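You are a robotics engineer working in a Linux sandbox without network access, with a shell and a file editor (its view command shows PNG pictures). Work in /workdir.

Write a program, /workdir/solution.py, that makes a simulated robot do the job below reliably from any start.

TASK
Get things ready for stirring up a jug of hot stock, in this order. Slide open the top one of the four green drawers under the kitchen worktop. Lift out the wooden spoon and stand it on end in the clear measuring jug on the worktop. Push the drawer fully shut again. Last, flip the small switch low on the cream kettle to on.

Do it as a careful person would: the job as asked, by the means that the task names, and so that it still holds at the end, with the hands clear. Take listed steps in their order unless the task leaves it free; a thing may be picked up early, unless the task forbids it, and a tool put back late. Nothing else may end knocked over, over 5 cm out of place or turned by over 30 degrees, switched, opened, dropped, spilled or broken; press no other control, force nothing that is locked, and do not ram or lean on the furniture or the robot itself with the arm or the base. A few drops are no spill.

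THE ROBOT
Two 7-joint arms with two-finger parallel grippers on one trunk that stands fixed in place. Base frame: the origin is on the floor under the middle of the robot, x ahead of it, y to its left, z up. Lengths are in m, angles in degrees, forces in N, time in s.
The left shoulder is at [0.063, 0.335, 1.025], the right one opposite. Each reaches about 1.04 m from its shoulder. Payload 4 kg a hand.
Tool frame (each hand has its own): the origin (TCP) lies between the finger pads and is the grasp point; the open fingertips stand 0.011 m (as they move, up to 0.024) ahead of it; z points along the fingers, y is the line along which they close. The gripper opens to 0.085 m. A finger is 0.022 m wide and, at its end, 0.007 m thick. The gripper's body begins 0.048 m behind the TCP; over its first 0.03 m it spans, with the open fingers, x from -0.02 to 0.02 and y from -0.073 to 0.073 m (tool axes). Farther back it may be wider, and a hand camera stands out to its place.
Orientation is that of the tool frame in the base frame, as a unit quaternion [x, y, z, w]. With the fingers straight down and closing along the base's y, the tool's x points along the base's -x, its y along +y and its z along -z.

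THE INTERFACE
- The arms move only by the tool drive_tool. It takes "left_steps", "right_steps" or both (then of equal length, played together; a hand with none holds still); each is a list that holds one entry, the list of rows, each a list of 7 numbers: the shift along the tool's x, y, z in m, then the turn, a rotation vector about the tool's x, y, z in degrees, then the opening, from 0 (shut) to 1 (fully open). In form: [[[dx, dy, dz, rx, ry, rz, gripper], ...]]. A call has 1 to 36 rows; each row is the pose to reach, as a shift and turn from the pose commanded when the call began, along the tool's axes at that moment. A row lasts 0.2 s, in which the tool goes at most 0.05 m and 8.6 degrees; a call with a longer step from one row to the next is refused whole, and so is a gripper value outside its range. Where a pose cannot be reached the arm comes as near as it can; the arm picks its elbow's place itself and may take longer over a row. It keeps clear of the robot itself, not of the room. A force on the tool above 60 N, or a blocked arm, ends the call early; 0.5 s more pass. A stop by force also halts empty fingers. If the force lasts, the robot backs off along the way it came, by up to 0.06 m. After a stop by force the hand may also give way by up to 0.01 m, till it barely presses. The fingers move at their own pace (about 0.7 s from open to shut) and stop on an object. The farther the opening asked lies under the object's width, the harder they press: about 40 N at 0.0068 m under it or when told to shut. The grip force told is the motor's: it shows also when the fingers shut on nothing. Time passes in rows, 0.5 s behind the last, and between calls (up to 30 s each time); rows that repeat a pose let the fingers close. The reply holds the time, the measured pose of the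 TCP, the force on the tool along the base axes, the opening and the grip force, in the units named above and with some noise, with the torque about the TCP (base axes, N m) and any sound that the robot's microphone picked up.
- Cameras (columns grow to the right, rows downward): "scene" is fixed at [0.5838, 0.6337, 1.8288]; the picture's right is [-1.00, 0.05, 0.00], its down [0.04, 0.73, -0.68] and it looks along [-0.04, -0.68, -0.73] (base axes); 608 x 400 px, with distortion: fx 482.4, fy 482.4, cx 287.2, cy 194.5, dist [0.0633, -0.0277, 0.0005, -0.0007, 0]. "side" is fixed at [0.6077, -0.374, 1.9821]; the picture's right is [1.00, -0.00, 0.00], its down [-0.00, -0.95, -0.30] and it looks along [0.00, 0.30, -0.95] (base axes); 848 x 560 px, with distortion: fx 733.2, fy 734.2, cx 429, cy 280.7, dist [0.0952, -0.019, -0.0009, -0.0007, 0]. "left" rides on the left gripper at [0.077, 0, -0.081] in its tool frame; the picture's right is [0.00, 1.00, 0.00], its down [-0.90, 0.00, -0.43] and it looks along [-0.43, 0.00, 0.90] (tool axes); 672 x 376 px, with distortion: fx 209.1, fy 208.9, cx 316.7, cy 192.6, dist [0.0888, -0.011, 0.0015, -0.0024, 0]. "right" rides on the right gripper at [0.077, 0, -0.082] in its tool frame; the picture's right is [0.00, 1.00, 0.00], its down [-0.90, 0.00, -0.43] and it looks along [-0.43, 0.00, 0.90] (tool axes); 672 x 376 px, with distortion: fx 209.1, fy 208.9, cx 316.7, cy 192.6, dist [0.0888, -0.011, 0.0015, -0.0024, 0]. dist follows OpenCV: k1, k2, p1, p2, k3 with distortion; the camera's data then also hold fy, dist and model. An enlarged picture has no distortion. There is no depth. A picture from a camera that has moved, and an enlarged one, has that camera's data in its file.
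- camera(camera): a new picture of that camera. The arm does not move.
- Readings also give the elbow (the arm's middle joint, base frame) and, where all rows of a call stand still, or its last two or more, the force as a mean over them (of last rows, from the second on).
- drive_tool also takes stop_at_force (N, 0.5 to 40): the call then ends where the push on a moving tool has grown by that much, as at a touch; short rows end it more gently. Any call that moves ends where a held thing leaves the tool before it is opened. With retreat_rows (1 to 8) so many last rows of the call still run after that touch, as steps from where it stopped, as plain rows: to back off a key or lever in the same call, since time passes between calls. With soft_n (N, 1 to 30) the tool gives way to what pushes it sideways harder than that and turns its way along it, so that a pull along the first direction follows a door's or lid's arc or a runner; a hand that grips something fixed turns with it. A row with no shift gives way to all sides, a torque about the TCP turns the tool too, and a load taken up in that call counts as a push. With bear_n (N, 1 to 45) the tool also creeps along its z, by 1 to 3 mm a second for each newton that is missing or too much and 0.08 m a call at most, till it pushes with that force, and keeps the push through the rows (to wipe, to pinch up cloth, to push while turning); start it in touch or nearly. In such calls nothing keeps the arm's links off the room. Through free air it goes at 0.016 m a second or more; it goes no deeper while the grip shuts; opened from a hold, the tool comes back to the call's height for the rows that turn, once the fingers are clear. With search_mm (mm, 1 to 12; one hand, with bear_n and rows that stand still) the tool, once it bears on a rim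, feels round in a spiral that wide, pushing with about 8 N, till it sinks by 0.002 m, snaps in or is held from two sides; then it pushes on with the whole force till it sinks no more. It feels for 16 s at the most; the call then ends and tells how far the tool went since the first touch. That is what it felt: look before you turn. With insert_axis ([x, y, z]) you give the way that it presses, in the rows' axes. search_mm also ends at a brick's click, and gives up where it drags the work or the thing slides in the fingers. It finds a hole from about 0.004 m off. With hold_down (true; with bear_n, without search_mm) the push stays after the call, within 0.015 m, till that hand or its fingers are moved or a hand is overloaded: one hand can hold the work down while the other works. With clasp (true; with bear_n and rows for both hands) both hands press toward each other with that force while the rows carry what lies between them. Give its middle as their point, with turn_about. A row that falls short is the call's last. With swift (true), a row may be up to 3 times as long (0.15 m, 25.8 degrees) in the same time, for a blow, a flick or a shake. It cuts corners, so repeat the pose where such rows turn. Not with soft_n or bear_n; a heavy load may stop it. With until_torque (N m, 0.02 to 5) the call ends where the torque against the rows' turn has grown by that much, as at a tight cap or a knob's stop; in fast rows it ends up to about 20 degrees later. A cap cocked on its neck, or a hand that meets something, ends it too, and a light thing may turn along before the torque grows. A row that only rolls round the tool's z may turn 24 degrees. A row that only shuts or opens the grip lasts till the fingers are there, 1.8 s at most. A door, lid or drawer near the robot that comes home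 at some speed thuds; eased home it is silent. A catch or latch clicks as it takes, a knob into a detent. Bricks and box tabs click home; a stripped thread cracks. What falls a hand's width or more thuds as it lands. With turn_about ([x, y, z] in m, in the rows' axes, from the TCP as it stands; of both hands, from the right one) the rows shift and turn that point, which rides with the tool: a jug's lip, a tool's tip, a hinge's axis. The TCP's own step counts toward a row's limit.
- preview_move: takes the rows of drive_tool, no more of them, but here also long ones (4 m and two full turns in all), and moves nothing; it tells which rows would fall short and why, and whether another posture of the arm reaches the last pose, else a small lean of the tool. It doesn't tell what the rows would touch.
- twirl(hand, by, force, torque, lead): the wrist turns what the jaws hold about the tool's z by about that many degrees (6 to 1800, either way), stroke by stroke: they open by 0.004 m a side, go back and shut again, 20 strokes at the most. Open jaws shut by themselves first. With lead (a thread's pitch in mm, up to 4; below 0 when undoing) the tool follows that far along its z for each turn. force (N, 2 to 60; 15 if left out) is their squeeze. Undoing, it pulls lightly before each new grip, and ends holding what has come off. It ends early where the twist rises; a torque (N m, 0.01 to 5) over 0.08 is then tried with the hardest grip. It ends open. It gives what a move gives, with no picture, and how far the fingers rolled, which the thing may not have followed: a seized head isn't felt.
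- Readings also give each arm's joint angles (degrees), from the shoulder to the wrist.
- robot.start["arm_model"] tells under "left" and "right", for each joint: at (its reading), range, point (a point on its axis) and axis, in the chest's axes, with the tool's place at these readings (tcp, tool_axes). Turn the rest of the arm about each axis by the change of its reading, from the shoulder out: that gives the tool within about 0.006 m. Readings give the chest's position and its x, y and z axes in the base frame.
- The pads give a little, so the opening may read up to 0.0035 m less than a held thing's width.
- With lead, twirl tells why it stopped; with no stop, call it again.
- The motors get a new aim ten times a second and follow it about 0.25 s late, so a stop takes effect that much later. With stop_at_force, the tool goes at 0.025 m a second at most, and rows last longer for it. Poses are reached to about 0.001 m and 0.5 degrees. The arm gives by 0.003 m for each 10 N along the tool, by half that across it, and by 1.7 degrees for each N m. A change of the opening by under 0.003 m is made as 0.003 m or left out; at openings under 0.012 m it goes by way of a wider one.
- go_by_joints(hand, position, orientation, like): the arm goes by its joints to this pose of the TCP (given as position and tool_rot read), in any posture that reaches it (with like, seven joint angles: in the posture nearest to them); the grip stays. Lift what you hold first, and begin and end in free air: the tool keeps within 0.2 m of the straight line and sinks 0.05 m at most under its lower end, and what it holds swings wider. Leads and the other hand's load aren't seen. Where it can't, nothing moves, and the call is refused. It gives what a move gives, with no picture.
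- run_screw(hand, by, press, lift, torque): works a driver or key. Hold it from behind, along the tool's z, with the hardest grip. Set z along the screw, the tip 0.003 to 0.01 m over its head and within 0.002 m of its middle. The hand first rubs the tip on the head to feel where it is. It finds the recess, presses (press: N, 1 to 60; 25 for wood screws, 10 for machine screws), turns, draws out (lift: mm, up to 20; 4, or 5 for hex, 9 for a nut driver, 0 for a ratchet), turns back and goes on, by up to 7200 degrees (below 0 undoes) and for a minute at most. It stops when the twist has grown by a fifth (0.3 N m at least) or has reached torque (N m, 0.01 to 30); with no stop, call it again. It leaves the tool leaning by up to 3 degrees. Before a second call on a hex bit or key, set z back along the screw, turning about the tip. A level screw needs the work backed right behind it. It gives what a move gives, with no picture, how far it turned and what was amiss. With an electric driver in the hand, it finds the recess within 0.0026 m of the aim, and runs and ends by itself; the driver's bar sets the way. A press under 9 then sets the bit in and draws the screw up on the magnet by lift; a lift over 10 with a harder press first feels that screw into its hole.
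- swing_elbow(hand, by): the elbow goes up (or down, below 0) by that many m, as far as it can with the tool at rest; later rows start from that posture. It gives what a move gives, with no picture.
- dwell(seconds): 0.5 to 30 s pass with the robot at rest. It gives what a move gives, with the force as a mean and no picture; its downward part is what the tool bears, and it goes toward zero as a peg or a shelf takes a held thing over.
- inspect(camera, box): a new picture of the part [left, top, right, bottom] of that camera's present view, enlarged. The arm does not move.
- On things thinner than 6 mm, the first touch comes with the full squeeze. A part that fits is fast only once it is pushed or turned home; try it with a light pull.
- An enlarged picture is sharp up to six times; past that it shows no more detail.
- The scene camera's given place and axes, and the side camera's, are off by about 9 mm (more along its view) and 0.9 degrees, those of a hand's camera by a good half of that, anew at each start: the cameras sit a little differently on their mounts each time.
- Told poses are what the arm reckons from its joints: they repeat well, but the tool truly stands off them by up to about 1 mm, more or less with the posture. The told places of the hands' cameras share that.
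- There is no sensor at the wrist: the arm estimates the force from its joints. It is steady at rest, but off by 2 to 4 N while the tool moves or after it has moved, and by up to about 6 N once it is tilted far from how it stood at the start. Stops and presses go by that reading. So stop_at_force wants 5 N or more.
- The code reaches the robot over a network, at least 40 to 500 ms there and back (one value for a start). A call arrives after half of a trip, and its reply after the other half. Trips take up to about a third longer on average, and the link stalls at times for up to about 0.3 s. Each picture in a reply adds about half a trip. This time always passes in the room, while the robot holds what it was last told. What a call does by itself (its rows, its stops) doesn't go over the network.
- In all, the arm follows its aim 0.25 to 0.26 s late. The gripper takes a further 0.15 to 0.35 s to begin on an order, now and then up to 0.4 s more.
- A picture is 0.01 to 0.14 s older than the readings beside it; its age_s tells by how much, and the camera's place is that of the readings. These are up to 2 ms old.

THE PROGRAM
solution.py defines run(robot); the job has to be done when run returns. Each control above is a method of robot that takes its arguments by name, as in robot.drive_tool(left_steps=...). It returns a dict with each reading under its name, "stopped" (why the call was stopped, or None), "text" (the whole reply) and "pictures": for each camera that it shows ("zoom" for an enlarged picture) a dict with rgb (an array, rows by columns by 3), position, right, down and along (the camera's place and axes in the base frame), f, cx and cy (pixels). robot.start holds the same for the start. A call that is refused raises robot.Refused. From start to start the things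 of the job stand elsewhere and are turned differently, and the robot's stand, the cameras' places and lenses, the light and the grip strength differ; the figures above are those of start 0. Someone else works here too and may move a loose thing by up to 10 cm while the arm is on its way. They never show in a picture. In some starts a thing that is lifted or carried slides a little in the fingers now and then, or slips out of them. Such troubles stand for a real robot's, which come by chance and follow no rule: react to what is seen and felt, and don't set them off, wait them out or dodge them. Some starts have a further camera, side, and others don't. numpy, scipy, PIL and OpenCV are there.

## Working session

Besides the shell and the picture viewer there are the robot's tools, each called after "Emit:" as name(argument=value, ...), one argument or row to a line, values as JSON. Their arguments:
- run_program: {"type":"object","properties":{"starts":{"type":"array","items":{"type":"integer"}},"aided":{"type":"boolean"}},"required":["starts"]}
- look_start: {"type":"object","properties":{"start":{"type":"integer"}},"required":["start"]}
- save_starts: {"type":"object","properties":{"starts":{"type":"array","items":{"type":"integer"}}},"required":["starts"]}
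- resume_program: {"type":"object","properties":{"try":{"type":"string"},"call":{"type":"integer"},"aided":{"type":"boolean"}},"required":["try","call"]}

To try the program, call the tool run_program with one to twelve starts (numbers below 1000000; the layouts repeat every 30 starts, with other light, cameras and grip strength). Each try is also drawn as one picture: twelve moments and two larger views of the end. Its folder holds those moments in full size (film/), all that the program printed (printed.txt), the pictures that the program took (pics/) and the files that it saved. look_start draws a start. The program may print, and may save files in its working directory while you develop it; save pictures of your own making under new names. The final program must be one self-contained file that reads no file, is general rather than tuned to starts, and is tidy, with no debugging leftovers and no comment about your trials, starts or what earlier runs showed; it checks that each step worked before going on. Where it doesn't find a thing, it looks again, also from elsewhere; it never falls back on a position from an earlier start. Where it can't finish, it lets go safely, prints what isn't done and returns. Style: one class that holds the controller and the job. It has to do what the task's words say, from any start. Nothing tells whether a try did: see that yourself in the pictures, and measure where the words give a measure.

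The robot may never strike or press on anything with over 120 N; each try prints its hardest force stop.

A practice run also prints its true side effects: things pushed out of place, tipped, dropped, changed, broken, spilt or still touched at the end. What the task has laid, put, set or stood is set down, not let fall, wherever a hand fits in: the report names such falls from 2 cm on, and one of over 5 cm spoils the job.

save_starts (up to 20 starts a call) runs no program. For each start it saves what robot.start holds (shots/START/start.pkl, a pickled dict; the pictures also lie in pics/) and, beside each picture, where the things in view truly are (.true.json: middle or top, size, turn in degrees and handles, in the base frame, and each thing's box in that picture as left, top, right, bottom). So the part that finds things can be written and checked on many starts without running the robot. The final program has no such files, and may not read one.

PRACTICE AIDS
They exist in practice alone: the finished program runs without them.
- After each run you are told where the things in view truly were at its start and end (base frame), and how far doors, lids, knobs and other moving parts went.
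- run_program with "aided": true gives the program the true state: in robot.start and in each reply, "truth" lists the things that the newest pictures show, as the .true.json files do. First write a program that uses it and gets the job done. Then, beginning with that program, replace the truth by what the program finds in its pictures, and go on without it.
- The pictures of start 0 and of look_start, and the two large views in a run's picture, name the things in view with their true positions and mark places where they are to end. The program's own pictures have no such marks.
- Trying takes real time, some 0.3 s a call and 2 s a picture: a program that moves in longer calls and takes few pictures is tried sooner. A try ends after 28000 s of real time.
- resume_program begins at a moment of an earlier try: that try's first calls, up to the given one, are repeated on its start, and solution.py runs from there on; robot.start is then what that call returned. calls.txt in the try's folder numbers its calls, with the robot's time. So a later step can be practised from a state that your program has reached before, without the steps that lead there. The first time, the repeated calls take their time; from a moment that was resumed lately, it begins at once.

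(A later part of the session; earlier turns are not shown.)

```bash
cd /workdir && cat src/3job.py | tail -n +311; cat tail.py
```

```text
                swing, pivot = self.turn(Z, angle * turned), point + gone * way + 0.001 * lift * Z
                poses.append((pivot + swing @ (place - point), swing @ axes))
                gaps.append(self.wall_gap(self.spoon_balls(pivot + swing @ (end - point), swing @ along)))
            if min(gaps[1:]) > 0.004:
                poses = [self.backed(pinch.pose, 0.06), pinch.pose, *poses]
                options += [self.option(hand, poses, pinch.cost - 15 * gain, pinch=pinch) for hand in HANDS]
        return options

    def find_spoon(self):
        """Look into the drawer from above and, where that isn't enough, in under the worktop."""
        views = [([0.07 - self.drawer / 2, 0, 0.78], 0.27, (0.45, 0.38, 0.52), (0, -40, 40, -80, 80), (62, 72, 52))]
        views += [([0.06, 0, 0.77], 0.22, (0.38, 0.32, 0.45), azimuth + np.array([0, -20, 20]), (35, 42))
                  for azimuth in (0, -35, 35)]
        pictures = []
        for target, *view in views:
            picture = self.look(np.array(target), *view)
            if picture:
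                pictures.append(picture)
                spoon, area, fit = self.lying_spoon(pictures)
                if fit > 0.35 and area > (16 if len(pictures) == 1 else 1.5):
                    return spoon
        raise RuntimeError("the spoon doesn't show in the drawer")

    def spoon_lies(self, choice, spoon):
        """Whether the hand that is about to pinch the spoon still sees it in its place."""
        place, axes = self.pose(choice.hand)
        picture = self.snap(choice.hand, place + 0.08 * axes[:, 2], 0.2)
        (end, along), _, fit = self.lying_spoon([picture], spoon)
        shift = end - spoon[0] + choice.pinch.place * (along - spoon[1])
        return fit > 0.2 and abs(np.cross(along, shift)[2]) < 0.008 and abs(along @ shift) < 0.018

    def close_on_spoon(self, choice):
        """Go down to the floor and, unless it is to rake, pinch; tell whether that worked."""
        hand, pinch = choice.hand, choice.pinch
        self.set_grip(hand, pinch.width)
        self.drive(hand, [self.backed(pinch.pose, 0.015), pinch.pose], step=0.004, stop_at_force=8)
        if self.pose(hand)[0][2] > pinch.pose[0][2] + 0.004:
            return False
        if pinch.held:
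            self.set_grip(hand, 0)
        return self.holds(hand, pinch.held or pinch.width)

    def rise_from_drawer(self, hand):
        """Lift the hand off the drawer's floor, upward or backward as there is room."""
        place, axes = self.pose(hand)
        ends = place + 0.055 * self.unit(Z * np.linspace(1, 0, 5)[:, None]
                                         - axes[:, 2] * np.linspace(0, 1, 5)[:, None])
        shape = self.hand_balls(self.width(hand), False)
        balls = self.placed(shape, ends, np.tile(axes, (5, 1, 1)))
        gaps = (self.room_distance(balls[..., :3], self.drawer) - shape[:, 3]).min(1)
        self.drive(hand, [(ends[gaps.argmax()], axes)], step=0.02)

    def reach_for(self, spoon):
        """Bring a hand over the spoon to lift it or else to drag it; return the way, and which it is."""
        choice = self.take_up(self.lifting_options(spoon), 0.04, touching=1)
        if choice:
            return choice, True
        choice = self.take_up(self.raking_options(spoon), 0.04, touching=1)
        for self.doubt in (0.0, -0.003, -0.006) if self.stretched else (0.0,):
            choice = choice or self.take_up(self.dragging_options(spoon), 0.04, touching=1)
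            if choice:
                break
        return choice, False

    def pick_up_spoon(self):
        """Get the spoon into a hand and clear of the drawer; return that hand."""
        doubts = 0
        for _ in range(14):
            self.doubt = 0.0
            spoon = self.find_spoon()
            choice, lifting = self.reach_for(spoon)
            if not choice and self.stretched:
                raise RuntimeError("the spoon is out of reach")
            if not choice:
                self.slide_drawer(self.drawer + 0.012)
                self.stretched = True
                continue
            hand = choice.hand
            doubts = 0 if self.spoon_lies(choice, spoon) else doubts + 1
            if doubts % 2:
                continue
            if not self.close_on_spoon(choice):
                self.missed.append(choice.pinch.pose)
            elif not lifting:
                self.drive(hand, choice.poses[2:-1], step=0.015)
            else:
                self.held, self.lift = self.seen_from(self.pose(hand), choice.pinch.spoon), choice
                if not self.drive(hand, choice.poses[2:], step=0.015) and self.holds(hand):
                    self.loads[hand] = self.spoon_balls(*self.held)
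                    return hand
            self.set_grip(hand, choice.pinch.width)
            self.rise_from_drawer(hand)
        raise RuntimeError("the spoon won't stay in the fingers")

    def watch_spoon(self, choice):
        """Have the free hand look at the jug and the spoon over it, clear of the spoon's way."""
        fingers = self.pose(choice.hand)[1][:, 2]
        azimuths = sorted(range(-105, 106, 15), key=abs)
        self.reserved = self.swept_balls(choice.hand, choice.poses)
        picture = self.look(self.jug + 0.19 * Z, 0.24, (0.55, 0.7, 0.85, 1.0, 1.15),
                            [azimuth for azimuth in azimuths if abs(self.direction(azimuth) @ fingers) < 0.85],
                            (30, 20, 42), ignore=["jug"])
        self.reserved = np.zeros((0, 4))
        return picture

    def jug_stands(self, picture):
        """Whether the picture shows the jug in its place."""
        place = self.locate([picture], self.jug_body, self.jug_handle, self.jug[:2], (0.11, 0.11))
        return place is not None and np.linalg.norm(place[:2] - self.jug[:2]) < 0.01

    def bring_over_jug(self, hand):
        """Hang the spoon over the middle of the jug; return the way down, if that worked."""
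        for attempt in range(5):
            options = self.standing_options(hand, self.held, (0, 15, 30, -15))
            choice = self.travel_to_best(options, 0.012, touching=1)
            if not choice:
                self.park(self.other(hand))
                choice = self.travel_to_best(options, 0.012, touching=1)
            if not choice or not self.holds(hand):
                return None
            picture = self.watch_spoon(choice)
            if not picture:
                return choice
            held, fit = self.held_spoon(hand, picture)
            slip = np.linalg.norm(held[0] - self.held[0] + self.SPOON_LENGTH * (held[1] - self.held[1]))
            if fit > 0.35 and slip > 0.013 and attempt < 3:
                self.held, self.loads[hand] = held, self.spoon_balls(*held)
            elif self.jug_stands(picture):
                return choice
            else:
                jug = self.jug
                self.look_at_worktop_again()
                if np.linalg.norm(self.jug - jug) < 0.01:
                    self.park(self.other(hand))
                    return choice
        return None

    def lower_into_jug(self, choice):
        """Feel for the jug's floor, lean the spoon on the rim and let go; or else draw back up."""
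        hand, (above, inside, down, leant, _) = choice.hand, choice.poses
        touched = (self.drive(hand, [inside], step=0.005, stop_at_force=5)
                   or self.drive(hand, [(down[0] - 0.03 * Z, down[1])], step=0.004, stop_at_force=5))
        rise = self.pose(hand)[0][2] - down[0][2]
        if not touched or abs(rise) > 0.028 or not self.holds(hand):
            self.drive(hand, [above] if rise > 0.04 else [inside, above], step=0.02)
            return False
        self.shift(hand, 0.002 * Z)
        self.drive(hand, [(leant[0] + (rise + 0.002) * Z, leant[1])], step=0.01)
        self.set_grip(hand, 0.06)
        self.loads[hand] = np.zeros((0, 4))
        self.drive(hand, [self.backed(self.pose(hand), 0.07)], step=0.015)
        self.place_spoon((self.jug + 0.1 * choice.toward + 0.28 * Z, self.unit(-0.1 * choice.toward - 0.28 * Z)), 0.03)
        return True

    def lay_back(self, hand):
        """Put the held spoon down in the drawer again."""
        low, high = self.lift.poses[-2:]
        if not self.travel_to_best([self.option(hand, [high, low])], 0.012, touching=1):
            raise RuntimeError("the spoon can't be laid back")
        self.drive(hand, [(low[0] - 0.01 * Z, low[1])], step=0.005, stop_at_force=8)
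        self.set_grip(hand, 0.04)
        self.loads[hand] = np.zeros((0, 4))
        self.rise_from_drawer(hand)

    def place_spoon(self, spoon, radius):
        end, along = spoon
        self.things["spoon"] = [[*point[:2], radius, radius, point[2] - self.WORKTOP + radius]
                                for point in np.linspace(end, end + 0.15 * along, 6)]

    def spoon_stands(self):
        """Whether views from two sides show the spoon standing in the jug."""
        pictures = []
        for azimuth in (-30, 35, 0):
            picture = self.look(self.jug + 0.16 * Z, 0.2, (0.5, 0.62, 0.75), azimuth + np.array([0, -15, 15]),
                                (35, 25, 45), ignore=["jug", "spoon"])
            pictures += [picture] if picture else []
            if len(pictures) > 1:
                spoon, fit = self.standing_spoon(pictures)
                if fit > 0.4:
                    self.place_spoon(spoon, 0.015)
                    return True
        self.things.pop("spoon", None)
        return False

    def move_spoon(self):
        for _ in range(4):
            hand = self.pick_up_spoon()
            for _ in range(3):
                choice = self.holds(hand) and self.bring_over_jug(hand)
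                if not choice or self.lower_into_jug(choice):
                    break
            if self.holds(hand):
                self.lay_back(hand)
                continue
            self.loads[hand] = np.zeros((0, 4))
            if self.spoon_stands():
                return
        raise RuntimeError("the spoon won't stand in the jug")

    # -------------------------------------------------------------- kettle

    def pressing_options(self, paddle, outward):
        """Ways to bring the shut fingertips' lowest corner down on the paddle."""
        options, hand_shape = [], self.hand_balls(0, False)
        for azimuth, pitch, roll in product(range(-120, 121, 5), (12, 18, 26, 36, 48, 60, 72, 84),
                                            range(0, 360, 30)):
            across = self.turn(Z, azimuth) @ np.cross(outward, Z)
            fingers = self.turn(across, pitch) @ np.cross(across, Z)
            axes = self.tool_frame(fingers, self.turn(fingers, roll) @ across)
            touch = paddle - axes @ (self.FINGERTIP * Z - np.sign(axes[2].round(3)) * [0.011, 0.007, 0])
            balls = self.placed(hand_shape, touch[None] - 0.012 * Z, axes[None])[0]
            gap = (self.room_distance(balls[:, :3], self.drawer) - balls[:, 3]).min()
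            if gap > 0.004:
                over = touch + 0.015 * Z, axes
                poses = [self.backed(over, 0.06), over, (touch - 0.012 * Z, axes)]
                cost = 150 * max(0, 0.025 - gap) + max(0, 30 - pitch) / 30
                options += [self.option(hand, poses, cost) for hand in HANDS]
        return options

    def press_switch(self, depth, force):
        """Bring the shut fingertips down on the paddle, by that depth or with that force at most."""
        outward = self.direction(self.switch_azimuth)
        for self.doubt in (0.0, -0.003, -0.006):
            choice = self.take_up(self.pressing_options(self.kettle + 0.116 * outward + 0.042 * Z, outward),
                                  0.0, touching=1)
            if choice:
                break
        else:
            raise RuntimeError("no arm can reach the kettle's switch")
        hand, (away, over, down) = choice.hand, choice.poses
        if not self.drive(hand, [over], step=0.005, stop_at_force=8):
            self.press_to(hand, (over[0] - (0.015 + depth) * Z, down[1]), force, 0.003)
            self.press_to(hand, over, 40, 0.005)
        self.drive(hand, [away], step=0.015)

    def lamp_is_lit(self):
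        paddle = self.kettle + 0.108 * self.direction(self.switch_azimuth) + 0.035 * Z
        for azimuths in ((0, -20, 20, 60, 80), (70, 90, 50, -30)):
            picture = self.look(paddle, 0.1, (0.3, 0.38, 0.5), azimuths, (50, 40, 62, 30), ignore=["kettle"])
            if picture and self.lamp_glow(picture) > 25:
                return True
        return False

    def switch_kettle_on(self):
        for depth, force in ((0.012, 20), (0.015, 30), (0.018, 40), (0.018, 40)):
            self.look_at_worktop_again()
            self.press_switch(depth, force)
            lit = self.lamp_is_lit()
            self.doubt = 0.0
            if lit:
                return
        raise RuntimeError("the kettle's lamp stays dark")

    def stand_clear(self):
        for hand in HANDS:
            self.park(hand)

    # ------------------------------------------------------------- the job

    def let_go(self):
        """Lay a held spoon back in the drawer, and take the fingers off whatever else they hold."""
        for hand in HANDS:
            if len(self.loads[hand]) and self.holds(hand):
                with suppress(RuntimeError):
                    self.lay_back(hand)
            elif self.grips[hand] == 0 and self.width(hand) > 0.004:
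                self.set_grip(hand, min(self.width(hand) + 0.025, self.FULL_OPENING))
                self.drive(hand, [self.backed(self.pose(hand), 0.045)], stop_at_force=10)

    def do_job(self):
        steps = [(self.survey, "find the things"), (self.open_drawer, "open the top drawer"),
                 (self.move_spoon, "stand the spoon in the jug"), (self.shut_drawer, "shut the drawer"),
                 (self.switch_kettle_on, "switch the kettle on"), (self.stand_clear, "fold the arms away")]
        for number, (step, _) in enumerate(steps):
            try:
                step()
            except (RuntimeError, self.robot.Refused) as trouble:
                print(f"Stopped, as {trouble}. Not done: {', '.join(name for _, name in steps[number:])}.")
                self.let_go()
                return
        print("The spoon stands in the jug, the drawer is shut and the kettle is on.")


def run(robot):
    StockJob(robot).do_job()
```

```bash
cd /workdir && cat src/2see.py src/2see_b.py
```

```text
    # ------------------------------------------------------------ pictures

    def viewpoint(self, picture):
        """A picture's eye and its axes (right, down, along) in the kitchen frame."""
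        error = self.mounts.get(picture["camera"], np.zeros(6))
        axes = np.column_stack([picture["right"], picture["down"], picture["along"]])
        eye = picture["position"] + axes @ error[:3]
        return self.from_base(eye), self.heading.T @ axes @ Rotation.from_rotvec(error[3:]).as_matrix()

    def project(self, picture, points):
        """Pixel places (column, row) of points; those behind the camera fall far outside."""
        eye, axes = self.viewpoint(picture)
        seen = (points - eye) @ axes
        pixels = seen[..., :2] / np.maximum(seen[..., 2:], 1e-4) * picture["f"]
        return np.clip(pixels + [picture["cx"], picture["cy"]], -1e4, 1e4)

    def rays(self, picture, pixels):
        eye, axes = self.viewpoint(picture)
        flat = (pixels - [picture["cx"], picture["cy"]]) / picture["f"]
        return eye, self.unit(flat @ axes[:, :2].T + axes[:, 2])

    def calibrate(self, pictures):
        """Find how the hands' cameras sit, so that their rays to shared details meet."""
        sift, matcher = cv2.SIFT_create(1500, contrastThreshold=0.015), cv2.BFMatcher()
        details = []
        for picture in pictures:
            grey = cv2.cvtColor(picture["rgb"], cv2.COLOR_RGB2GRAY)
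            keys, codes = sift.detectAndCompute(grey, np.uint8(~self.robot_mask(picture)))
            if len(keys) > 20:
                details.append((picture, np.array([key.pt for key in keys]) - 0.25, np.sqrt(codes)))
        pairs = []
        for (first, here, codes), (second, there, others) in combinations(details, 2):
            links = np.array([(best.queryIdx, best.trainIdx) for best, next_best in
                              matcher.knnMatch(codes, others, k=2) if best.distance < 0.75 * next_best.distance])
            if len(links) > 8:
                pairs.append((first, here[links[:, 0]], second, there[links[:, 1]]))
        spread = np.repeat([0.004, np.radians(0.4)], 3)

        def gaps(errors):
            """By what angles the rays miss each other, and how far over the worktop."""
            self.mounts = dict(zip(HANDS, errors.reshape(2, 6) * spread))
            misses, heights = [], []
            for first, here, second, there in pairs:
                (eye, out), (far_eye, back) = self.rays(first, here), self.rays(second, there)
                normals, square = (np.cross(far_eye - eye, out), np.cross(far_eye - eye, back)), np.cross(out, back)
                misses.append((normals[0] * back).sum(1) / np.linalg.norm(np.hstack(normals), axis=1))
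                depth = (normals[1] * square).sum(1) / (square ** 2).sum(1)
                heights.append(eye[2] + depth * out[:, 2] - self.WORKTOP)
            return np.concatenate(misses), np.concatenate(heights)

        def costs(errors, scale, level):
            misses, heights = gaps(errors)
            return np.r_[errors, np.sign(misses) * np.sqrt(np.log1p((misses / scale) ** 2)),
                         3 * np.tanh(heights[level] / 0.003)]

        errors, level = np.zeros(12), []
        for scale in (0.01, 0.004, 0.0015, 0.0015):
            errors = least_squares(costs, errors, args=(scale, level), max_nfev=15).x
            misses, heights = gaps(errors)
            level = (np.abs(misses) < 0.003) & (np.abs(heights) < 0.004) & (scale < 0.002)

    def robot_mask(self, picture):
        """Where the robot's arms and hands may be in a picture."""
        mask = np.zeros(picture["rgb"].shape[:2], np.uint8)
        eye, axes = self.viewpoint(picture)
        centres, radii = self.from_base(picture["robot"][:, :3]), picture["robot"][:, 3]
        ring = np.array([self.direction(angle) for angle in range(0, 360, 30)])
        for centre, radius in zip(centres, radii):
            if (centre - eye) @ axes[:, 2] > radius + 0.01:
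                outline = centre + 1.15 * radius * ring @ self.tool_frame(centre - eye, axes[:, 0]).T
                cv2.fillConvexPoly(mask, self.project(picture, outline).astype(np.int32), 1)
        return mask > 0

    def photograph(self, camera, box=None):
        """A picture free of distortion, with the room that the robot takes up in it."""
        box = box or [0, 0, *self.robot.start["pictures"][camera]["rgb"].shape[1::-1]]
        picture = self.call("inspect", camera=camera, box=box)["pictures"]["zoom"]
        return dict(picture, camera=camera, robot=self.whole_robot())

    def whole_robot(self):
        """Both arms and hands as balls in the base frame."""
        balls = np.vstack([self.robot_balls(hand, loaded=False) for hand in HANDS])
        return np.column_stack([self.to_base(balls[:, :3]), balls[:, 3]])

    def snap(self, hand, target, radius):
        """An enlarged picture of a ball of space from a hand's camera."""
        lens = self.robot.start["pictures"][hand]
        place, axes = self.pose(hand)
        seen = self.turn(Y, self.CAMERA_PITCH) @ ((target - place) @ axes - self.CAMERA_PLACE)
        scale, size = lens["f"] / max(seen[2], 0.01), np.array(lens["rgb"].shape[1::-1])
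        half = np.clip(scale * radius, size[1] / 12, size[1] / 2) * size / size[1]
        middle = np.clip(scale * np.array([seen[1], -seen[0]]) + [lens["cx"], lens["cy"]], half, size - half)
        return self.photograph(hand, np.r_[middle - half, middle + half].round().astype(int).tolist())

    def look(self, target, radius, distances, azimuths, elevations, hands=HANDS, ignore=(),
             rolls=range(0, 360, 45)):
        """Take a free hand's camera to a clear view of the target, and snap it.

        The first of the distances, azimuths and elevations are the best liked.
        """
        hands = [hand for hand in hands if not len(self.loads[hand])]
        busy = np.vstack([self.robot_balls(self.other(hands[0]), loaded=False), self.reserved])
        options = []
        for distance, azimuth, elevation in product(distances, azimuths, elevations):
            eye = target - distance * self.direction(azimuth, -elevation)
            sight = np.linspace(eye, target, 20)[:-4]
            blocked = (self.room_distance(sight, self.drawer, ignore).min() < 0.01
                       or self.box_distance(self.to_base(sight), self.TRUNK).min() < 0.02
                       or len(hands) == 1 and self.ball_distance(sight, busy).min() < 0.03)
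            if not blocked:
                cost = (abs(distance / distances[0] - 1) * 4 + abs(azimuth - azimuths[0]) / 45
                        + abs(elevation - elevations[0]) / 15)
                options += [self.option(hand, [self.viewing_pose(eye, target, roll)], cost)
                            for hand, roll in product(hands, rolls)]
        choice = (self.take_up if len(hands) > 1 else self.travel_to_best)(options, self.FULL_OPENING)
        return choice and self.snap(choice.hand, target, radius)

    # ------------------------------------------------------- model fitting

    def layers(self, picture, blur):
        """Log lightness, warmth (red over blue) and greenness; nan on the robot."""
        rgb = cv2.GaussianBlur(picture["rgb"].astype(np.float32), (0, 0), blur)
        red, green, blue = np.log(rgb + 10).transpose(2, 0, 1)
        layers = np.stack([green, red - blue, green - red])
        grey = (np.abs(layers[1]) < 0.2) & (green > 4.2)
        if grey.mean() > 0.03:
            layers[1:] -= np.median(layers[1:, grey], axis=1)[:, None, None]
        layers[:, self.robot_mask(picture)] = np.nan
        return layers

    def sample(self, picture, layer, points):
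        """A layer's values where points appear in its picture; nan outside of it."""
        pixels = np.atleast_3d(self.project(picture, points)).astype(np.float32)
        return cv2.remap(layer, pixels, None, cv2.INTER_LINEAR, borderValue=[np.nan] * 4)

    @staticmethod
    def lattice(*ranges):
        return np.stack(np.meshgrid(*ranges, indexing="ij"), -1).reshape(-1, len(ranges)).astype(float)

    @staticmethod
    def moved(points, places):
        """Copies of points, turned about Z and shifted by each place (x, y, yaw)."""
        cos, sin = np.cos(np.radians(places[:, 2:3])), np.sin(np.radians(places[:, 2:3]))
        x, y, z = points.T
        return np.stack([places[:, :1] + cos * x - sin * y, places[:, 1:2] + sin * x + cos * y,
                         z + 0 * cos], -1)

    def maximise(self, score, ranges, rounds, seeds=4):
        """Search a grid, close in on its best peaks; return the best place and score."""
        def scored(places):
            return np.concatenate([score(places[k:k + 2000]) for k in range(0, len(places), 2000)])

        grid = self.lattice(*ranges)
        values = scored(grid).reshape([len(values) for values in ranges])
        peaks = np.flatnonzero(values == ndimage.maximum_filter(values, 3))
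        best = grid[peaks[np.argsort(-values.ravel()[peaks])[:seeds]]]
        offsets = self.lattice(*[np.linspace(-1, 1, 5) * (values[1] - values[0]) if len(values) > 1 else [0]
                                 for values in ranges])
        for level in range(rounds):
            places = best[:, None] + offsets * 0.5 ** level
            values = scored(places.reshape(-1, len(ranges))).reshape(len(best), -1)
            best = places[np.arange(len(best)), values.argmax(1)]
        return best[values.max(1).argmax()], values.max()

    # ------------------------------------------------------------- kitchen

    def rough_kitchen(self, pictures):
        """Lay the frame where a wooden edge runs over a green stack between grey fronts."""
        along, heights = np.linspace(-0.9, 0.5, 29), np.linspace(0.25, 0.8, 6)
        stack = self.lattice([0.03], np.linspace(-0.24, 0.24, 9), heights)
        beside = self.lattice([0.03], [-0.5, -0.4, -0.34, -0.3, 0.31, 0.35, 0.4, 0.5], heights)
        top = np.vstack([self.lattice([0.01, 0.04], along, [self.WORKTOP]), self.lattice([0], along, [0.88])])
        below = np.vstack([self.lattice([-0.015, -0.05], along, [0.86]), self.lattice([-0.2], along, [0])])
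        points = np.vstack([stack, beside, top, below])
        kinds = np.repeat(range(4), [len(stack), len(beside), len(top), len(below)])
        maps = []
        for picture in pictures:
            _, warmth, green = self.layers(picture, 1.5)
            maps.append(np.dstack([np.clip((green - 0.04) / 0.06, 0, 1), np.clip((warmth - 0.12) / 0.15, 0, 1)]))

        def score(places):
            total = 0
            for picture, layer in zip(pictures, maps):
                eye = self.viewpoint(picture)[0]
                ahead = ((eye[:2] - places[:, :2]) * self.moved(X[None], places * Z)[:, 0, :2]).sum(1)[:, None]
                passing = ahead + (points[:, 0] - ahead) * (eye[2] - 0.87) / (eye[2] - points[:, 2])
                green, wood = np.moveaxis(self.sample(picture, layer, self.moved(points, places)), -1, 0)
                votes = np.choose(kinds, [2 * green - 0.6, -2 * green, wood - 0.3, -wood])
                total += np.nansum(votes * ((passing < 0) | (kinds == 2)), 1)
            return total

        self.origin, self.heading = np.zeros(3), np.eye(3)
        place, votes = self.maximise(
            score, (np.arange(0.1, 1.15, 0.05), np.arange(-0.9, 0.91, 0.07), np.arange(-84, 85, 6)), 4, 8)
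        self.shift_frame(place[:2], place[2])
        return votes

    def bar_shown(self, picture, light, places, height):
        """How well a bright bar of a handle's length shows at each place, up to 1."""
        along = np.r_[-0.113:-0.1:0.002, -0.099:0.1:0.004, 0.103:0.114:0.002]
        bar = self.moved(self.lattice([0], along, [height]), places)
        over = self.unit(np.cross(bar - self.viewpoint(picture)[0], Y))
        rows = [self.sample(picture, light, bar + k * over) for k in (-0.009, -0.003, 0.003, 0.009)]
        ridge = np.tanh(np.minimum(rows[1] - rows[0], rows[2] - rows[3]).clip(0) / 0.4)
        return np.nansum(ridge * np.where(np.abs(along) < 0.1, 1, -1), 1) / 50

    def fit_edge(self, pictures):
        """Settle the frame on the line where the worktop's wood ends."""
        views = []
        for picture in pictures:
            eye = self.viewpoint(picture)[0]
            edge = self.lattice([0], np.linspace(-0.6, 0.3, 40), [0.87 if eye[0] < 0 else self.WORKTOP])
            light, warmth, _ = self.layers(picture, 0.8)
            views.append((picture, np.exp(light) * warmth, edge, 0.0015 * self.unit(np.cross(edge - eye, Y))))

        def score(places):
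            total = 0
            for picture, wood, edge, up in views:
                inner, outer = (self.sample(picture, wood, self.moved(edge + side, places)) for side in (up, -up))
                total += np.nansum(np.tanh((inner - outer) / 45), 1)
            return total

        place, _ = self.maximise(score, (np.arange(-0.05, 0.05, 0.003), [0], np.arange(-4, 4, 0.4)), 4, 3)
        self.shift_frame(place[:2], place[2])

    def fit_bars(self, picture):
        """Slide the frame along the edge onto the four bars; tell how well they show."""
        light = self.layers(picture, 0.8)[0]
        place, shown = self.maximise(
            lambda places: np.mean([self.bar_shown(picture, light, places, height)
                                    for height in (self.BAR_HEIGHT, *self.LOWER_BARS)], 0),
            (np.arange(-0.006, 0.007, 0.003), np.arange(-0.12, 0.12, 0.003), [0]), 2)
        if shown > 0.3:
            self.shift_frame([0, place[1]], 0)
        return shown
```

```bash
cd /workdir && cat src/2see_c.py src/2see_d.py; cat dev.py sm.py lg.sh ed.py
```

```text
    # ------------------------------------------------------ jug and kettle

    def edges(self, picture, spread):
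        """Twice the angle of a picture's edges, as vectors that are short on faint ones."""
        slopes = np.array([cv2.Sobel(layer, -1, 1, 0) + 1j * cv2.Sobel(layer, -1, 0, 1)
                           for layer in self.layers(picture, 0.8)[:2]])
        clear = np.isfinite(slopes).all(0)
        slopes[:, ~clear] = 0
        power = (np.abs(slopes) ** 2).sum(0)
        doubled = (slopes ** 2).sum(0) / (power + 2 * np.median(power[clear | ~clear.any()]) + 1e-6)
        return cv2.GaussianBlur(np.dstack([doubled.real, doubled.imag, clear]).astype(np.float32), (0, 0), spread)

    def traced(self, picture, edges, curves):
        """How well edges run along the visible part of curves (a copy for each place), from -1 to 1."""
        agreement, visible, count = 0, 0, 0
        for curve in curves:
            pixels = self.project(picture, curve).astype(np.float32)
            steps = np.diff(pixels, axis=1).view(np.complex64)[..., 0] + 1e-6
            found = cv2.remap(edges, (pixels[:, 1:] + pixels[:, :-1]) / 2, None, cv2.INTER_LINEAR)
            agreement -= ((found[..., 0] + 1j * found[..., 1]) * steps.conj() / steps).real.sum(1)
            visible += found[..., 2].sum(1)
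            count += steps.shape[1]
        return agreement / np.maximum(visible, 0.6 * count)

    def match(self, pictures, shape, ranges, spread):
        """The place among the ranges where a shape's outline fits the pictures best, and how well."""
        def scorer(blur):
            views = [(picture, self.edges(picture, blur), self.viewpoint(picture)[0]) for picture in pictures]
            return lambda places: np.mean([self.traced(picture, edges, shape(eye, places))
                                           for picture, edges, eye in views], 0)

        place, _ = self.maximise(scorer(spread), ranges, 1, 6)
        close = [value + (values[1] - values[0]) * np.array([-0.5, 0, 0.5]) if len(values) > 1 else [value]
                 for value, values in zip(place, ranges)]
        return self.maximise(scorer(1.0), close, 3, 1)

    def ring(self, places, radius, height, angles):
        points = np.array([radius * self.direction(angle) + (self.WORKTOP + height) * Z for angle in angles])
        return self.moved(points, places)

    def flanks(self, eye, places, radii, heights):
        """The left and right outline of a round body that stands on the worktop."""
        toward, levels = eye[:2] - places[:, :2], self.WORKTOP + heights
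        reach = radii + np.gradient(radii, heights) * (eye[2] - levels)
        aside = np.arccos(np.clip(reach / np.linalg.norm(toward, axis=1, keepdims=True), -1, 1))
        for side in (aside, -aside):
            angles = np.arctan2(toward[:, 1:], toward[:, :1]) + side
            yield np.stack([places[:, :1] + radii * np.cos(angles), places[:, 1:2] + radii * np.sin(angles),
                            levels + 0 * angles], -1)

    def jug_body(self, eye, places):
        heights = np.linspace(0.015, 0.13, 11)
        return [self.ring(places, 0.059, self.JUG_HEIGHT, range(0, 361, 12)),
                self.ring(places, 0.048, 0.002, range(0, 361, 18)),
                *self.flanks(eye, places, 0.048 + 0.076 * heights, heights)]

    def jug_handle(self, eye, places):
        middle = np.array([[0.064, 0.123], [0.075, 0.122], [0.085, 0.117], [0.091, 0.107]]
                          + [[0.092, height] for height in np.linspace(0.095, 0.04, 6)])
        middle = self.moved(np.insert(middle, 1, 0, 1) + self.WORKTOP * Z, places)
        aside = self.unit(np.cross(np.gradient(middle, axis=1), middle - eye))
        girth = self.moved(Y[None], places * Z)
        aside *= np.hypot(0.004, 0.007 * (aside * girth).sum(-1, keepdims=True))
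        lip = np.array([[-0.047, 0.036], [-0.056, 0.023], [-0.065, 0.014], [-0.072, 0.006]])
        lips = [self.moved(np.insert(lip * [1, side], 2, self.WORKTOP + self.JUG_HEIGHT, 1), places)
                for side in (1, -1)]
        return [middle + aside, middle - aside, *lips]

    def kettle_body(self, eye, places):
        facing = np.column_stack([places[:, :2], np.degrees(np.arctan2(*(eye[:2] - places[:, :2]).T[::-1]))])
        heights = np.linspace(0.04, 0.18, 11)
        return [self.ring(facing, 0.089, 0, range(-80, 81, 10)), self.ring(facing, 0.078, 0.03, range(-80, 81, 10)),
                self.ring(facing, 0.06, 0.212, range(0, 361, 20)),
                *self.flanks(eye, places, 0.0825 - 0.11 * heights, heights)]

    def kettle_fittings(self, eye, places):
        """The handle, the level window and the switch's paddle, which points along the azimuth."""
        handle = np.array([0.123 * self.direction(59) + z * Z for z in np.linspace(1.0, 1.07, 7)])
        handle = self.moved(handle, places)
        aside = 0.01 * self.unit(np.cross(Z, handle - eye))
        window = [[(0.083 - 0.1 * h) * self.direction(angle) + (self.WORKTOP + h) * Z
                   for h in np.linspace(0.05, 0.14, 8)] for angle in (-49.5, -30.5)]
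        paddle = [np.linspace([0.1, side, 0.948], [0.125, side, 0.948], 4) for side in (0.0115, -0.0115)]
        return [handle + aside, handle - aside, *(self.moved(np.array(curve), places) for curve in window + paddle)]

    def locate(self, pictures, body, fittings, was, span):
        """The place (x, y, azimuth) of a round thing within span of where it was, if it shows."""
        ranges = [np.arange(centre - reach, centre + reach, 0.006) for centre, reach in zip(was, span)]
        (x, y, _), fit = self.match(pictures, body, (*ranges, [0]), 2.5)
        if fit < 0.3:
            return None
        places = self.lattice([x], [y], np.arange(360))
        fits = np.mean([self.traced(picture, self.edges(picture, 1.0), fittings(self.viewpoint(picture)[0], places))
                        for picture in pictures], 0)
        peaks = np.subtract(*(ndimage.gaussian_filter1d(fits, spread, mode="wrap") for spread in (1, 9)))
        if len(was) > 2:
            unturned = np.abs((places[:, 2] - was[2] + 180) % 360 - 180) < 8
            peaks += unturned * (1 if np.hypot(x - was[0], y - was[1]) < 0.008 else 0.04)
        return places[peaks.argmax()]

    def place_jug(self, place):
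        self.jug, self.handle_azimuth = np.array([*place[:2], self.WORKTOP]), place[2]
        cones = [[0, self.JUG_FOOT, self.JUG_RIM, self.JUG_HEIGHT], [0.07, 0.009, 0.009, 0.128],
                 [0.083, 0.009, 0.009, 0.124], [0.093, 0.008, 0.008, 0.112], [-0.06, 0.012, 0.012, self.JUG_HEIGHT]]
        self.things["jug"] = [[*(self.jug + reach * self.direction(place[2]))[:2], *shape]
                              for reach, *shape in cones]

    def place_kettle(self, place):
        self.kettle, self.switch_azimuth = np.array([*place[:2], self.WORKTOP]), place[2]
        cones = [[0, 0, 0.082, 0.06, 0.222], [0, 0, 0.09, 0.09, 0.023], [0, 0, 0.03, 0.03, 0.245],
                 [0.09, 59, 0.016, 0.016, 0.21], [0.123, 59, 0.016, 0.016, 0.205],
                 [0.065, -120, 0.02, 0.02, 0.215]]
        self.things["kettle"] = [[*(self.kettle + reach * self.direction(place[2] + angle))[:2], *shape]
                                 for reach, angle, *shape in cones]

    def lamp_glow(self, picture):
        """How much brighter than all around it the lamp on the switch's paddle is."""
        spots = self.lattice(np.arange(0.102, 0.114, 0.001), np.arange(-0.005, 0.0051, 0.001), [0.943])
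        spots = self.moved(spots, np.array([[*self.kettle[:2], self.switch_azimuth]]))
        ring = np.array([self.direction(angle) for angle in range(0, 360, 8)])[:, None]
        light = np.exp(self.layers(picture, 1.0)[0])
        inner, outer = (self.sample(picture, light, spots + radius * ring) for radius in (0.001, 0.0065))
        return np.nan_to_num(inner.min(0) - outer.max(0)).max()

    # ----------------------------------------------------- the lying spoon

    def spoon_half_width(self, places):
        """Half the spoon's width at places that count from the handle's end."""
        bowl = 0.024 * np.sqrt(np.maximum(1 - ((places - 0.261) / 0.039) ** 2, 0))
        return np.where((places >= 0) & (places < 0.25), np.maximum(bowl, 0.0065), bowl)

    def in_sight(self, eye, cells):
        """Which cells of the drawer's floor neither its walls nor the worktop hide."""
        side, front, top = (cells + (eye - cells) * (min(height, eye[2]) - cells[..., 2:]) / (eye[2] - cells[..., 2:])
                            for height in (0.83, 0.868, self.WORKTOP))
        clear = np.maximum(front, top)[..., 0] < -0.004 - 0.02 * np.linalg.norm(eye - top, axis=-1)
        return ((clear | (eye[2] < 0.868)) & (np.abs(side[..., 1]) < self.DRAWER_SIDE)
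                & (front[..., 0] > 0.05 - self.drawer))

    def drawer_map(self, pictures):
        """The cells of the drawer's floor, how wooden each looks, and how sure that is."""
        across = np.arange(-self.DRAWER_SIDE, self.DRAWER_SIDE, self.CELL)
        cells = self.lattice(np.arange(0, 0.5, self.CELL) + self.DRAWER_INSIDE - self.drawer, across,
                             [self.DRAWER_FLOOR + 0.007]).reshape(-1, len(across), 3)
        wide, near = (cv2.getStructuringElement(cv2.MORPH_ELLIPSE, (size, size)) for size in (35, 11))
        wood, weight = np.zeros((2, *cells.shape[:2]))
        for picture in pictures:
            eye = self.viewpoint(picture)[0]
            warmth = self.sample(picture, self.layers(picture, 1.0)[1], cells)
            seen = np.isfinite(warmth) & self.in_sight(eye, cells)
            smooth = cv2.medianBlur(np.where(seen, warmth, 9), 5)
            floor = cv2.dilate(np.where(seen, cv2.erode(smooth, wide), -9), wide)
            rise = np.where(seen, warmth - floor - 0.06, 0)
            share = seen * self.unit(eye - cells)[..., 2] ** 4
            wood += share * np.clip(2.5 * rise / np.maximum(cv2.dilate(rise, near), 0.2) - 0.6, 0, 1)
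            weight += share
        return cells, wood / (weight + 1e-9), (weight > 0) * np.exp(-np.maximum(cells[..., 0], 0) / 0.09)

    def lying_spoon(self, pictures, near=None):
        """The spoon in the drawer (handle's end, direction), its wooden area and the share that fits."""
        cells, wood, sure = self.drawer_map(pictures)
        inside, around = np.float32((wood - 0.4) * sure), np.float32(wood * sure)
        offsets = self.lattice(*[np.arange(-82, 83) * self.CELL] * 2).reshape(165, 165, 2)
        allowed = True if near is None else np.linalg.norm(cells - near[0] - 0.15 * near[1], axis=2) < 0.02

        def best_at(azimuth):
            along, across = np.moveaxis(offsets @ self.turn(Z, azimuth)[:2, :2], -1, 0)
            body = np.float32(np.abs(across) < self.spoon_half_width(along + 0.15))
            rim = cv2.dilate(body, np.ones((9, 9))) - body
            scores = (cv2.filter2D(inside, -1, body, borderType=cv2.BORDER_CONSTANT)
                      - 0.6 * cv2.filter2D(around, -1, rim, borderType=cv2.BORDER_CONSTANT))
            cell = np.unravel_index(np.where(allowed, scores, -np.inf).argmax(), scores.shape)
            seen = cv2.filter2D(np.float32(sure), -1, body, borderType=cv2.BORDER_CONSTANT)[cell]
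            return scores[cell], azimuth, cells[cell], 0.6 * seen

        first = 0 if near is None else np.degrees(np.arctan2(near[1][1], near[1][0]))
        found = max((best_at(first + turn) for turn in (range(0, 360, 3) if near is None else range(-6, 7, 3))),
                    key=lambda fit: fit[0])
        score, azimuth, middle, seen = max((best_at(found[1] + turn) for turn in np.arange(-2, 2.1, 0.5)),
                                           key=lambda fit: fit[0])
        along = self.direction(azimuth)
        return (middle - 0.15 * along, along), score * self.CELL ** 2 * 1e4, score / (seen + 1)

    # ------------------------------------------------- the spoon in the air

    def spoon_outline(self, eye, ends, alongs, wide=None):
        """Both sides of spoons whose bowls spread along wide; without it, of their handles."""
        places = np.r_[np.linspace(0, 0.21, 22), [] if wide is None else 0.261 - 0.039 * np.cos(np.linspace(0.5, 3.1, 13))]
        middle = ends[:, None] + alongs[:, None] * places[:, None]
        aside = self.unit(np.cross(alongs[:, None], middle - eye))
        half = self.spoon_half_width(places)
        if wide is not None:
            half = np.where(places > 0.225, half * np.hypot(aside @ wide, 0.25), half)
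        return [middle + side * aside * half[..., None] for side in (1, -1)]

    def held_spoon(self, hand, picture):
        """How the spoon sits in the hand (it may have swung and slid), and how well that fits."""
        (place, axes), (end, along) = self.pose(hand), self.held
        grip = end - along * (end @ along)

        def spoons(changes):
            swings = Rotation.from_rotvec(changes[:, :1] * Y, degrees=True)
            alongs = swings.apply(along)
            return grip + alongs * (end @ along + changes[:, 1:2]) + changes[:, 2:] * np.cross(along, Y), alongs

        def shape(eye, changes):
            ends, alongs = spoons(changes)
            return self.spoon_outline(eye, place + ends @ axes.T, alongs @ axes.T, axes[:, 1])

        change, fit = self.match([picture], shape, (np.arange(-45, 46, 0.7), np.arange(-0.06, 0.061, 0.005),
                                                    np.arange(-0.009, 0.01, 0.003)), 1.2)
        return tuple(part[0] for part in spoons(change[None])), fit

    def standing_spoon(self, pictures):
        """A spoon that stands in the jug and leans on its rim, and how well it fits."""
        def spoons(places):
            rests = self.moved(np.array([[0.05, 0, self.JUG_HEIGHT]]), places[:, [1, 2, 0]] * Z)[:, 0]
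            feet = self.moved(Z[None] * self.JUG_FLOOR, np.column_stack([places[:, 1:], places[:, 0]]))[:, 0]
            alongs = self.unit(feet - rests)
            return self.jug + feet - self.SPOON_LENGTH * alongs, alongs

        feet = np.arange(-0.04, 0.041, 0.004)
        place, fit = self.match(pictures, lambda eye, places: self.spoon_outline(eye, *spoons(places)),
                                (np.arange(0, 360, 3), feet, feet), 1.2)
        return tuple(part[0] for part in spoons(place[None])), fit
"""offline helpers: build class from src, fake robot"""
import glob,numpy as np,types,time
from scipy.spatial.transform import Rotation
from truth import truth,start
from geo import kframe
def source(): return ''.join(open(f).read() for f in sorted(glob.glob('src/[0-9]*.py')))
def load():
    m=types.ModuleType('sol'); open('/tmp/sol_src.py','w').write(source()); exec(compile(source(),'/tmp/sol_src.py','exec'),m.__dict__); return m
class Fake:
    class Refused(Exception): pass
    def __init__(s,n): s.start=start(n)
def job(n,m=None,true=True):
    m=m or load(); j=m.StockJob(Fake(n))
    if true: j.origin,j.heading=kframe(n)
    return j
def setq(j,h,q):
    tcp,ax,_,_=j.chain(h,np.array(q)[None]); j.readings[h+'_joint angles']=list(q); j.readings[h+'_position']=j.to_base(tcp[0]); j.readings[h+'_tool_rot']=Rotation.from_matrix(j.heading@ax[0]).as_quat()
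def stands():
    seen={}
    for s in range(30): seen.setdefault(tuple(truth(s)['top new unit drawer']['handles'][0]),s)
    return list(seen.values())
import pickle,cv2
def shot(f):
    d=pickle.load(open(f,'rb')); d['pic']['rgb']=cv2.imdecode(d['png'],1); return d
def shots(pat,stage=None):
    for f in sorted(glob.glob(f'runs/{pat}/p[0-9]*.pkl')):
        d=shot(f); d['file']=f
        if stage is None or d['stage'] in stage: yield d
def runjob(run,m=None):
    """job object in the true frame and the run's pictures by stage"""
    n=int(run.split('start')[1]); j=job(n%30,m); P=[]
    for d in shots(run):
        j.readings.update(d['read']); p=d['pic']; p.update(camera=d['camera'],drawer=d['drawer'],robot=j.whole_robot(),stage=d['stage'],truth={t['name']:t for t in d['truth'] or []},file=d['file'],read=d['read']); P.append(p)
    sv=[p for p in P if p['stage']=='survey']; n=len(j.robot.start['pictures']); n=next((k for k,p in enumerate(sv) if k>1 and p['camera'] in('left','right') and any(q['camera']==p['camera'] for q in sv[:k])),0)
    for k,p in enumerate(sv): p['stage']='start' if k<n else 'cal' if j.viewpoint(p)[0][2]>1.12 else 'front'
    return j,P
def runs(pat): return [f[5:] for f in sorted(glob.glob('runs/'+pat))]
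def startpics(j):
    out=[]
    for name,p in j.robot.start['pictures'].items():
        K=np.array([[p['f'],0,p['cx']],[0,p.get('fy',p['f']),p['cy']],[0,0,1]]);K2=K.copy();K2[1,1]=K[0,0]
        q={k:v for k,v in p.items() if k not in('dist','fy')}; q['rgb']=cv2.undistort(p['rgb'],K,p.get('dist',np.zeros(5)),None,K2)
        q.update(camera=name,robot=j.whole_robot(),drawer=0.0); out.append(q)
    return out
import os
def cal(j,P,r):
    f=f'runs/{r}/mounts.pkl'
    if not os.path.exists(f): j.calibrate([p for p in P if p['stage'][:3] in('cal','sur')]); pickle.dump(j.mounts,open(f,'wb'))
    j.mounts=pickle.load(open(f,'rb'))
"""one line per run: stage summary"""
import sys,re,glob
for d in sorted(glob.glob(f'runs/{sys.argv[1]}')):
    try: L=open(d+'/log.txt').read().split('\n')
    except OSError: print(d,'no log'); continue
    o=[]
    for l in L:
        f=lambda: re.findall(r'-?\d+\.?\d*',l.split(' ',2)[2])
        if l.startswith('>> rough'): o.append('v'+f()[0])
        elif l.startswith('>> fit_bars'): o.append('fr('+','.join(f())+')')
        elif l.startswith('>> slide'): o.append(('d' if 'True' in l else 'D!')+f()[-1])
        elif l.startswith('>> pinch'): o.append({'5':'lift','4':'rake','8':'drag'}[l[-1]]+l.split()[2][0]+l.split()[3][1:])
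        elif "('shape'" in l: v=f(); o.append(f'held({float(v[1]):.0f},{v[4]})')
        elif "'jug_body'" in l: v=f(); o.append(f'j({v[1]},{v[2]},{v[4]})')
        elif "'kettle_body'" in l: v=f(); o.append(f'k{v[4]}')
        elif l.startswith('>> standing'):
            import math; v=f(); o.append(f'lean{math.degrees(math.acos(-float(v[-1]))):.0f}@{math.degrees(math.atan2(-float(v[-2]),-float(v[-3]))):.0f}')
        elif l.startswith('>> bar'): v=f(); o.append(f'bar({v[0]},{v[3]})')
        elif l.startswith('>> lamp_glow'): o.append('L'+f()[0][:-2])
        elif l=='>> lay_back': o.append('LAYBACK')
        elif 'NO WAY' in l: o.append('NOWAY:'+l.split()[3])
        elif 'REFUSED' in l: o.append('REF')
        elif 'left the tool' in l: o.append('SLIP')
        elif 'thud' in l: o.append('THUD')
        elif 'go_by' in l and re.search(r'stopped|blocked',l): o.append('GOSTOP')
        elif l.startswith('>> cpu'): o.append('t'+l.split()[-1])
    print(d[5:].replace('start',''),re.sub(r'(?<![0-9])0\.','.',' '.join(o)))
#!/bin/bash
grep -v go_by runs/$1/log.txt | sed 's/q=\[[^]]*\]//; s/stopped in row//; s/ (\(left\|right\) hand): the force on the tool changed by as much as was asked[^[]*/ TOUCH /; s/drive //; s/stop_at_force/F/; s/  */ /g; s/\[.stopped[^,]*,\?/[/; s/, /,/g; s/\([^0-9]\)0\./\1./g' | cut -c1-${2:-150}
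def sub(f,old,new,count=1):
    s=open(f).read(); assert old in s,(f,old[:60]); open(f,'w').write(s.replace(old,new,count))
def cut(f,a,b,new):
    s=open(f).read(); i=s.index(a); k=s.index(b,i) if b else len(s); open(f,'w').write(s[:i]+new+s[k:])
H,PL,S,B,C,D,J=['src/'+n for n in('0head.py','1plan.py','2see.py','2see_b.py','2see_c.py','2see_d.py','3job.py')]
```

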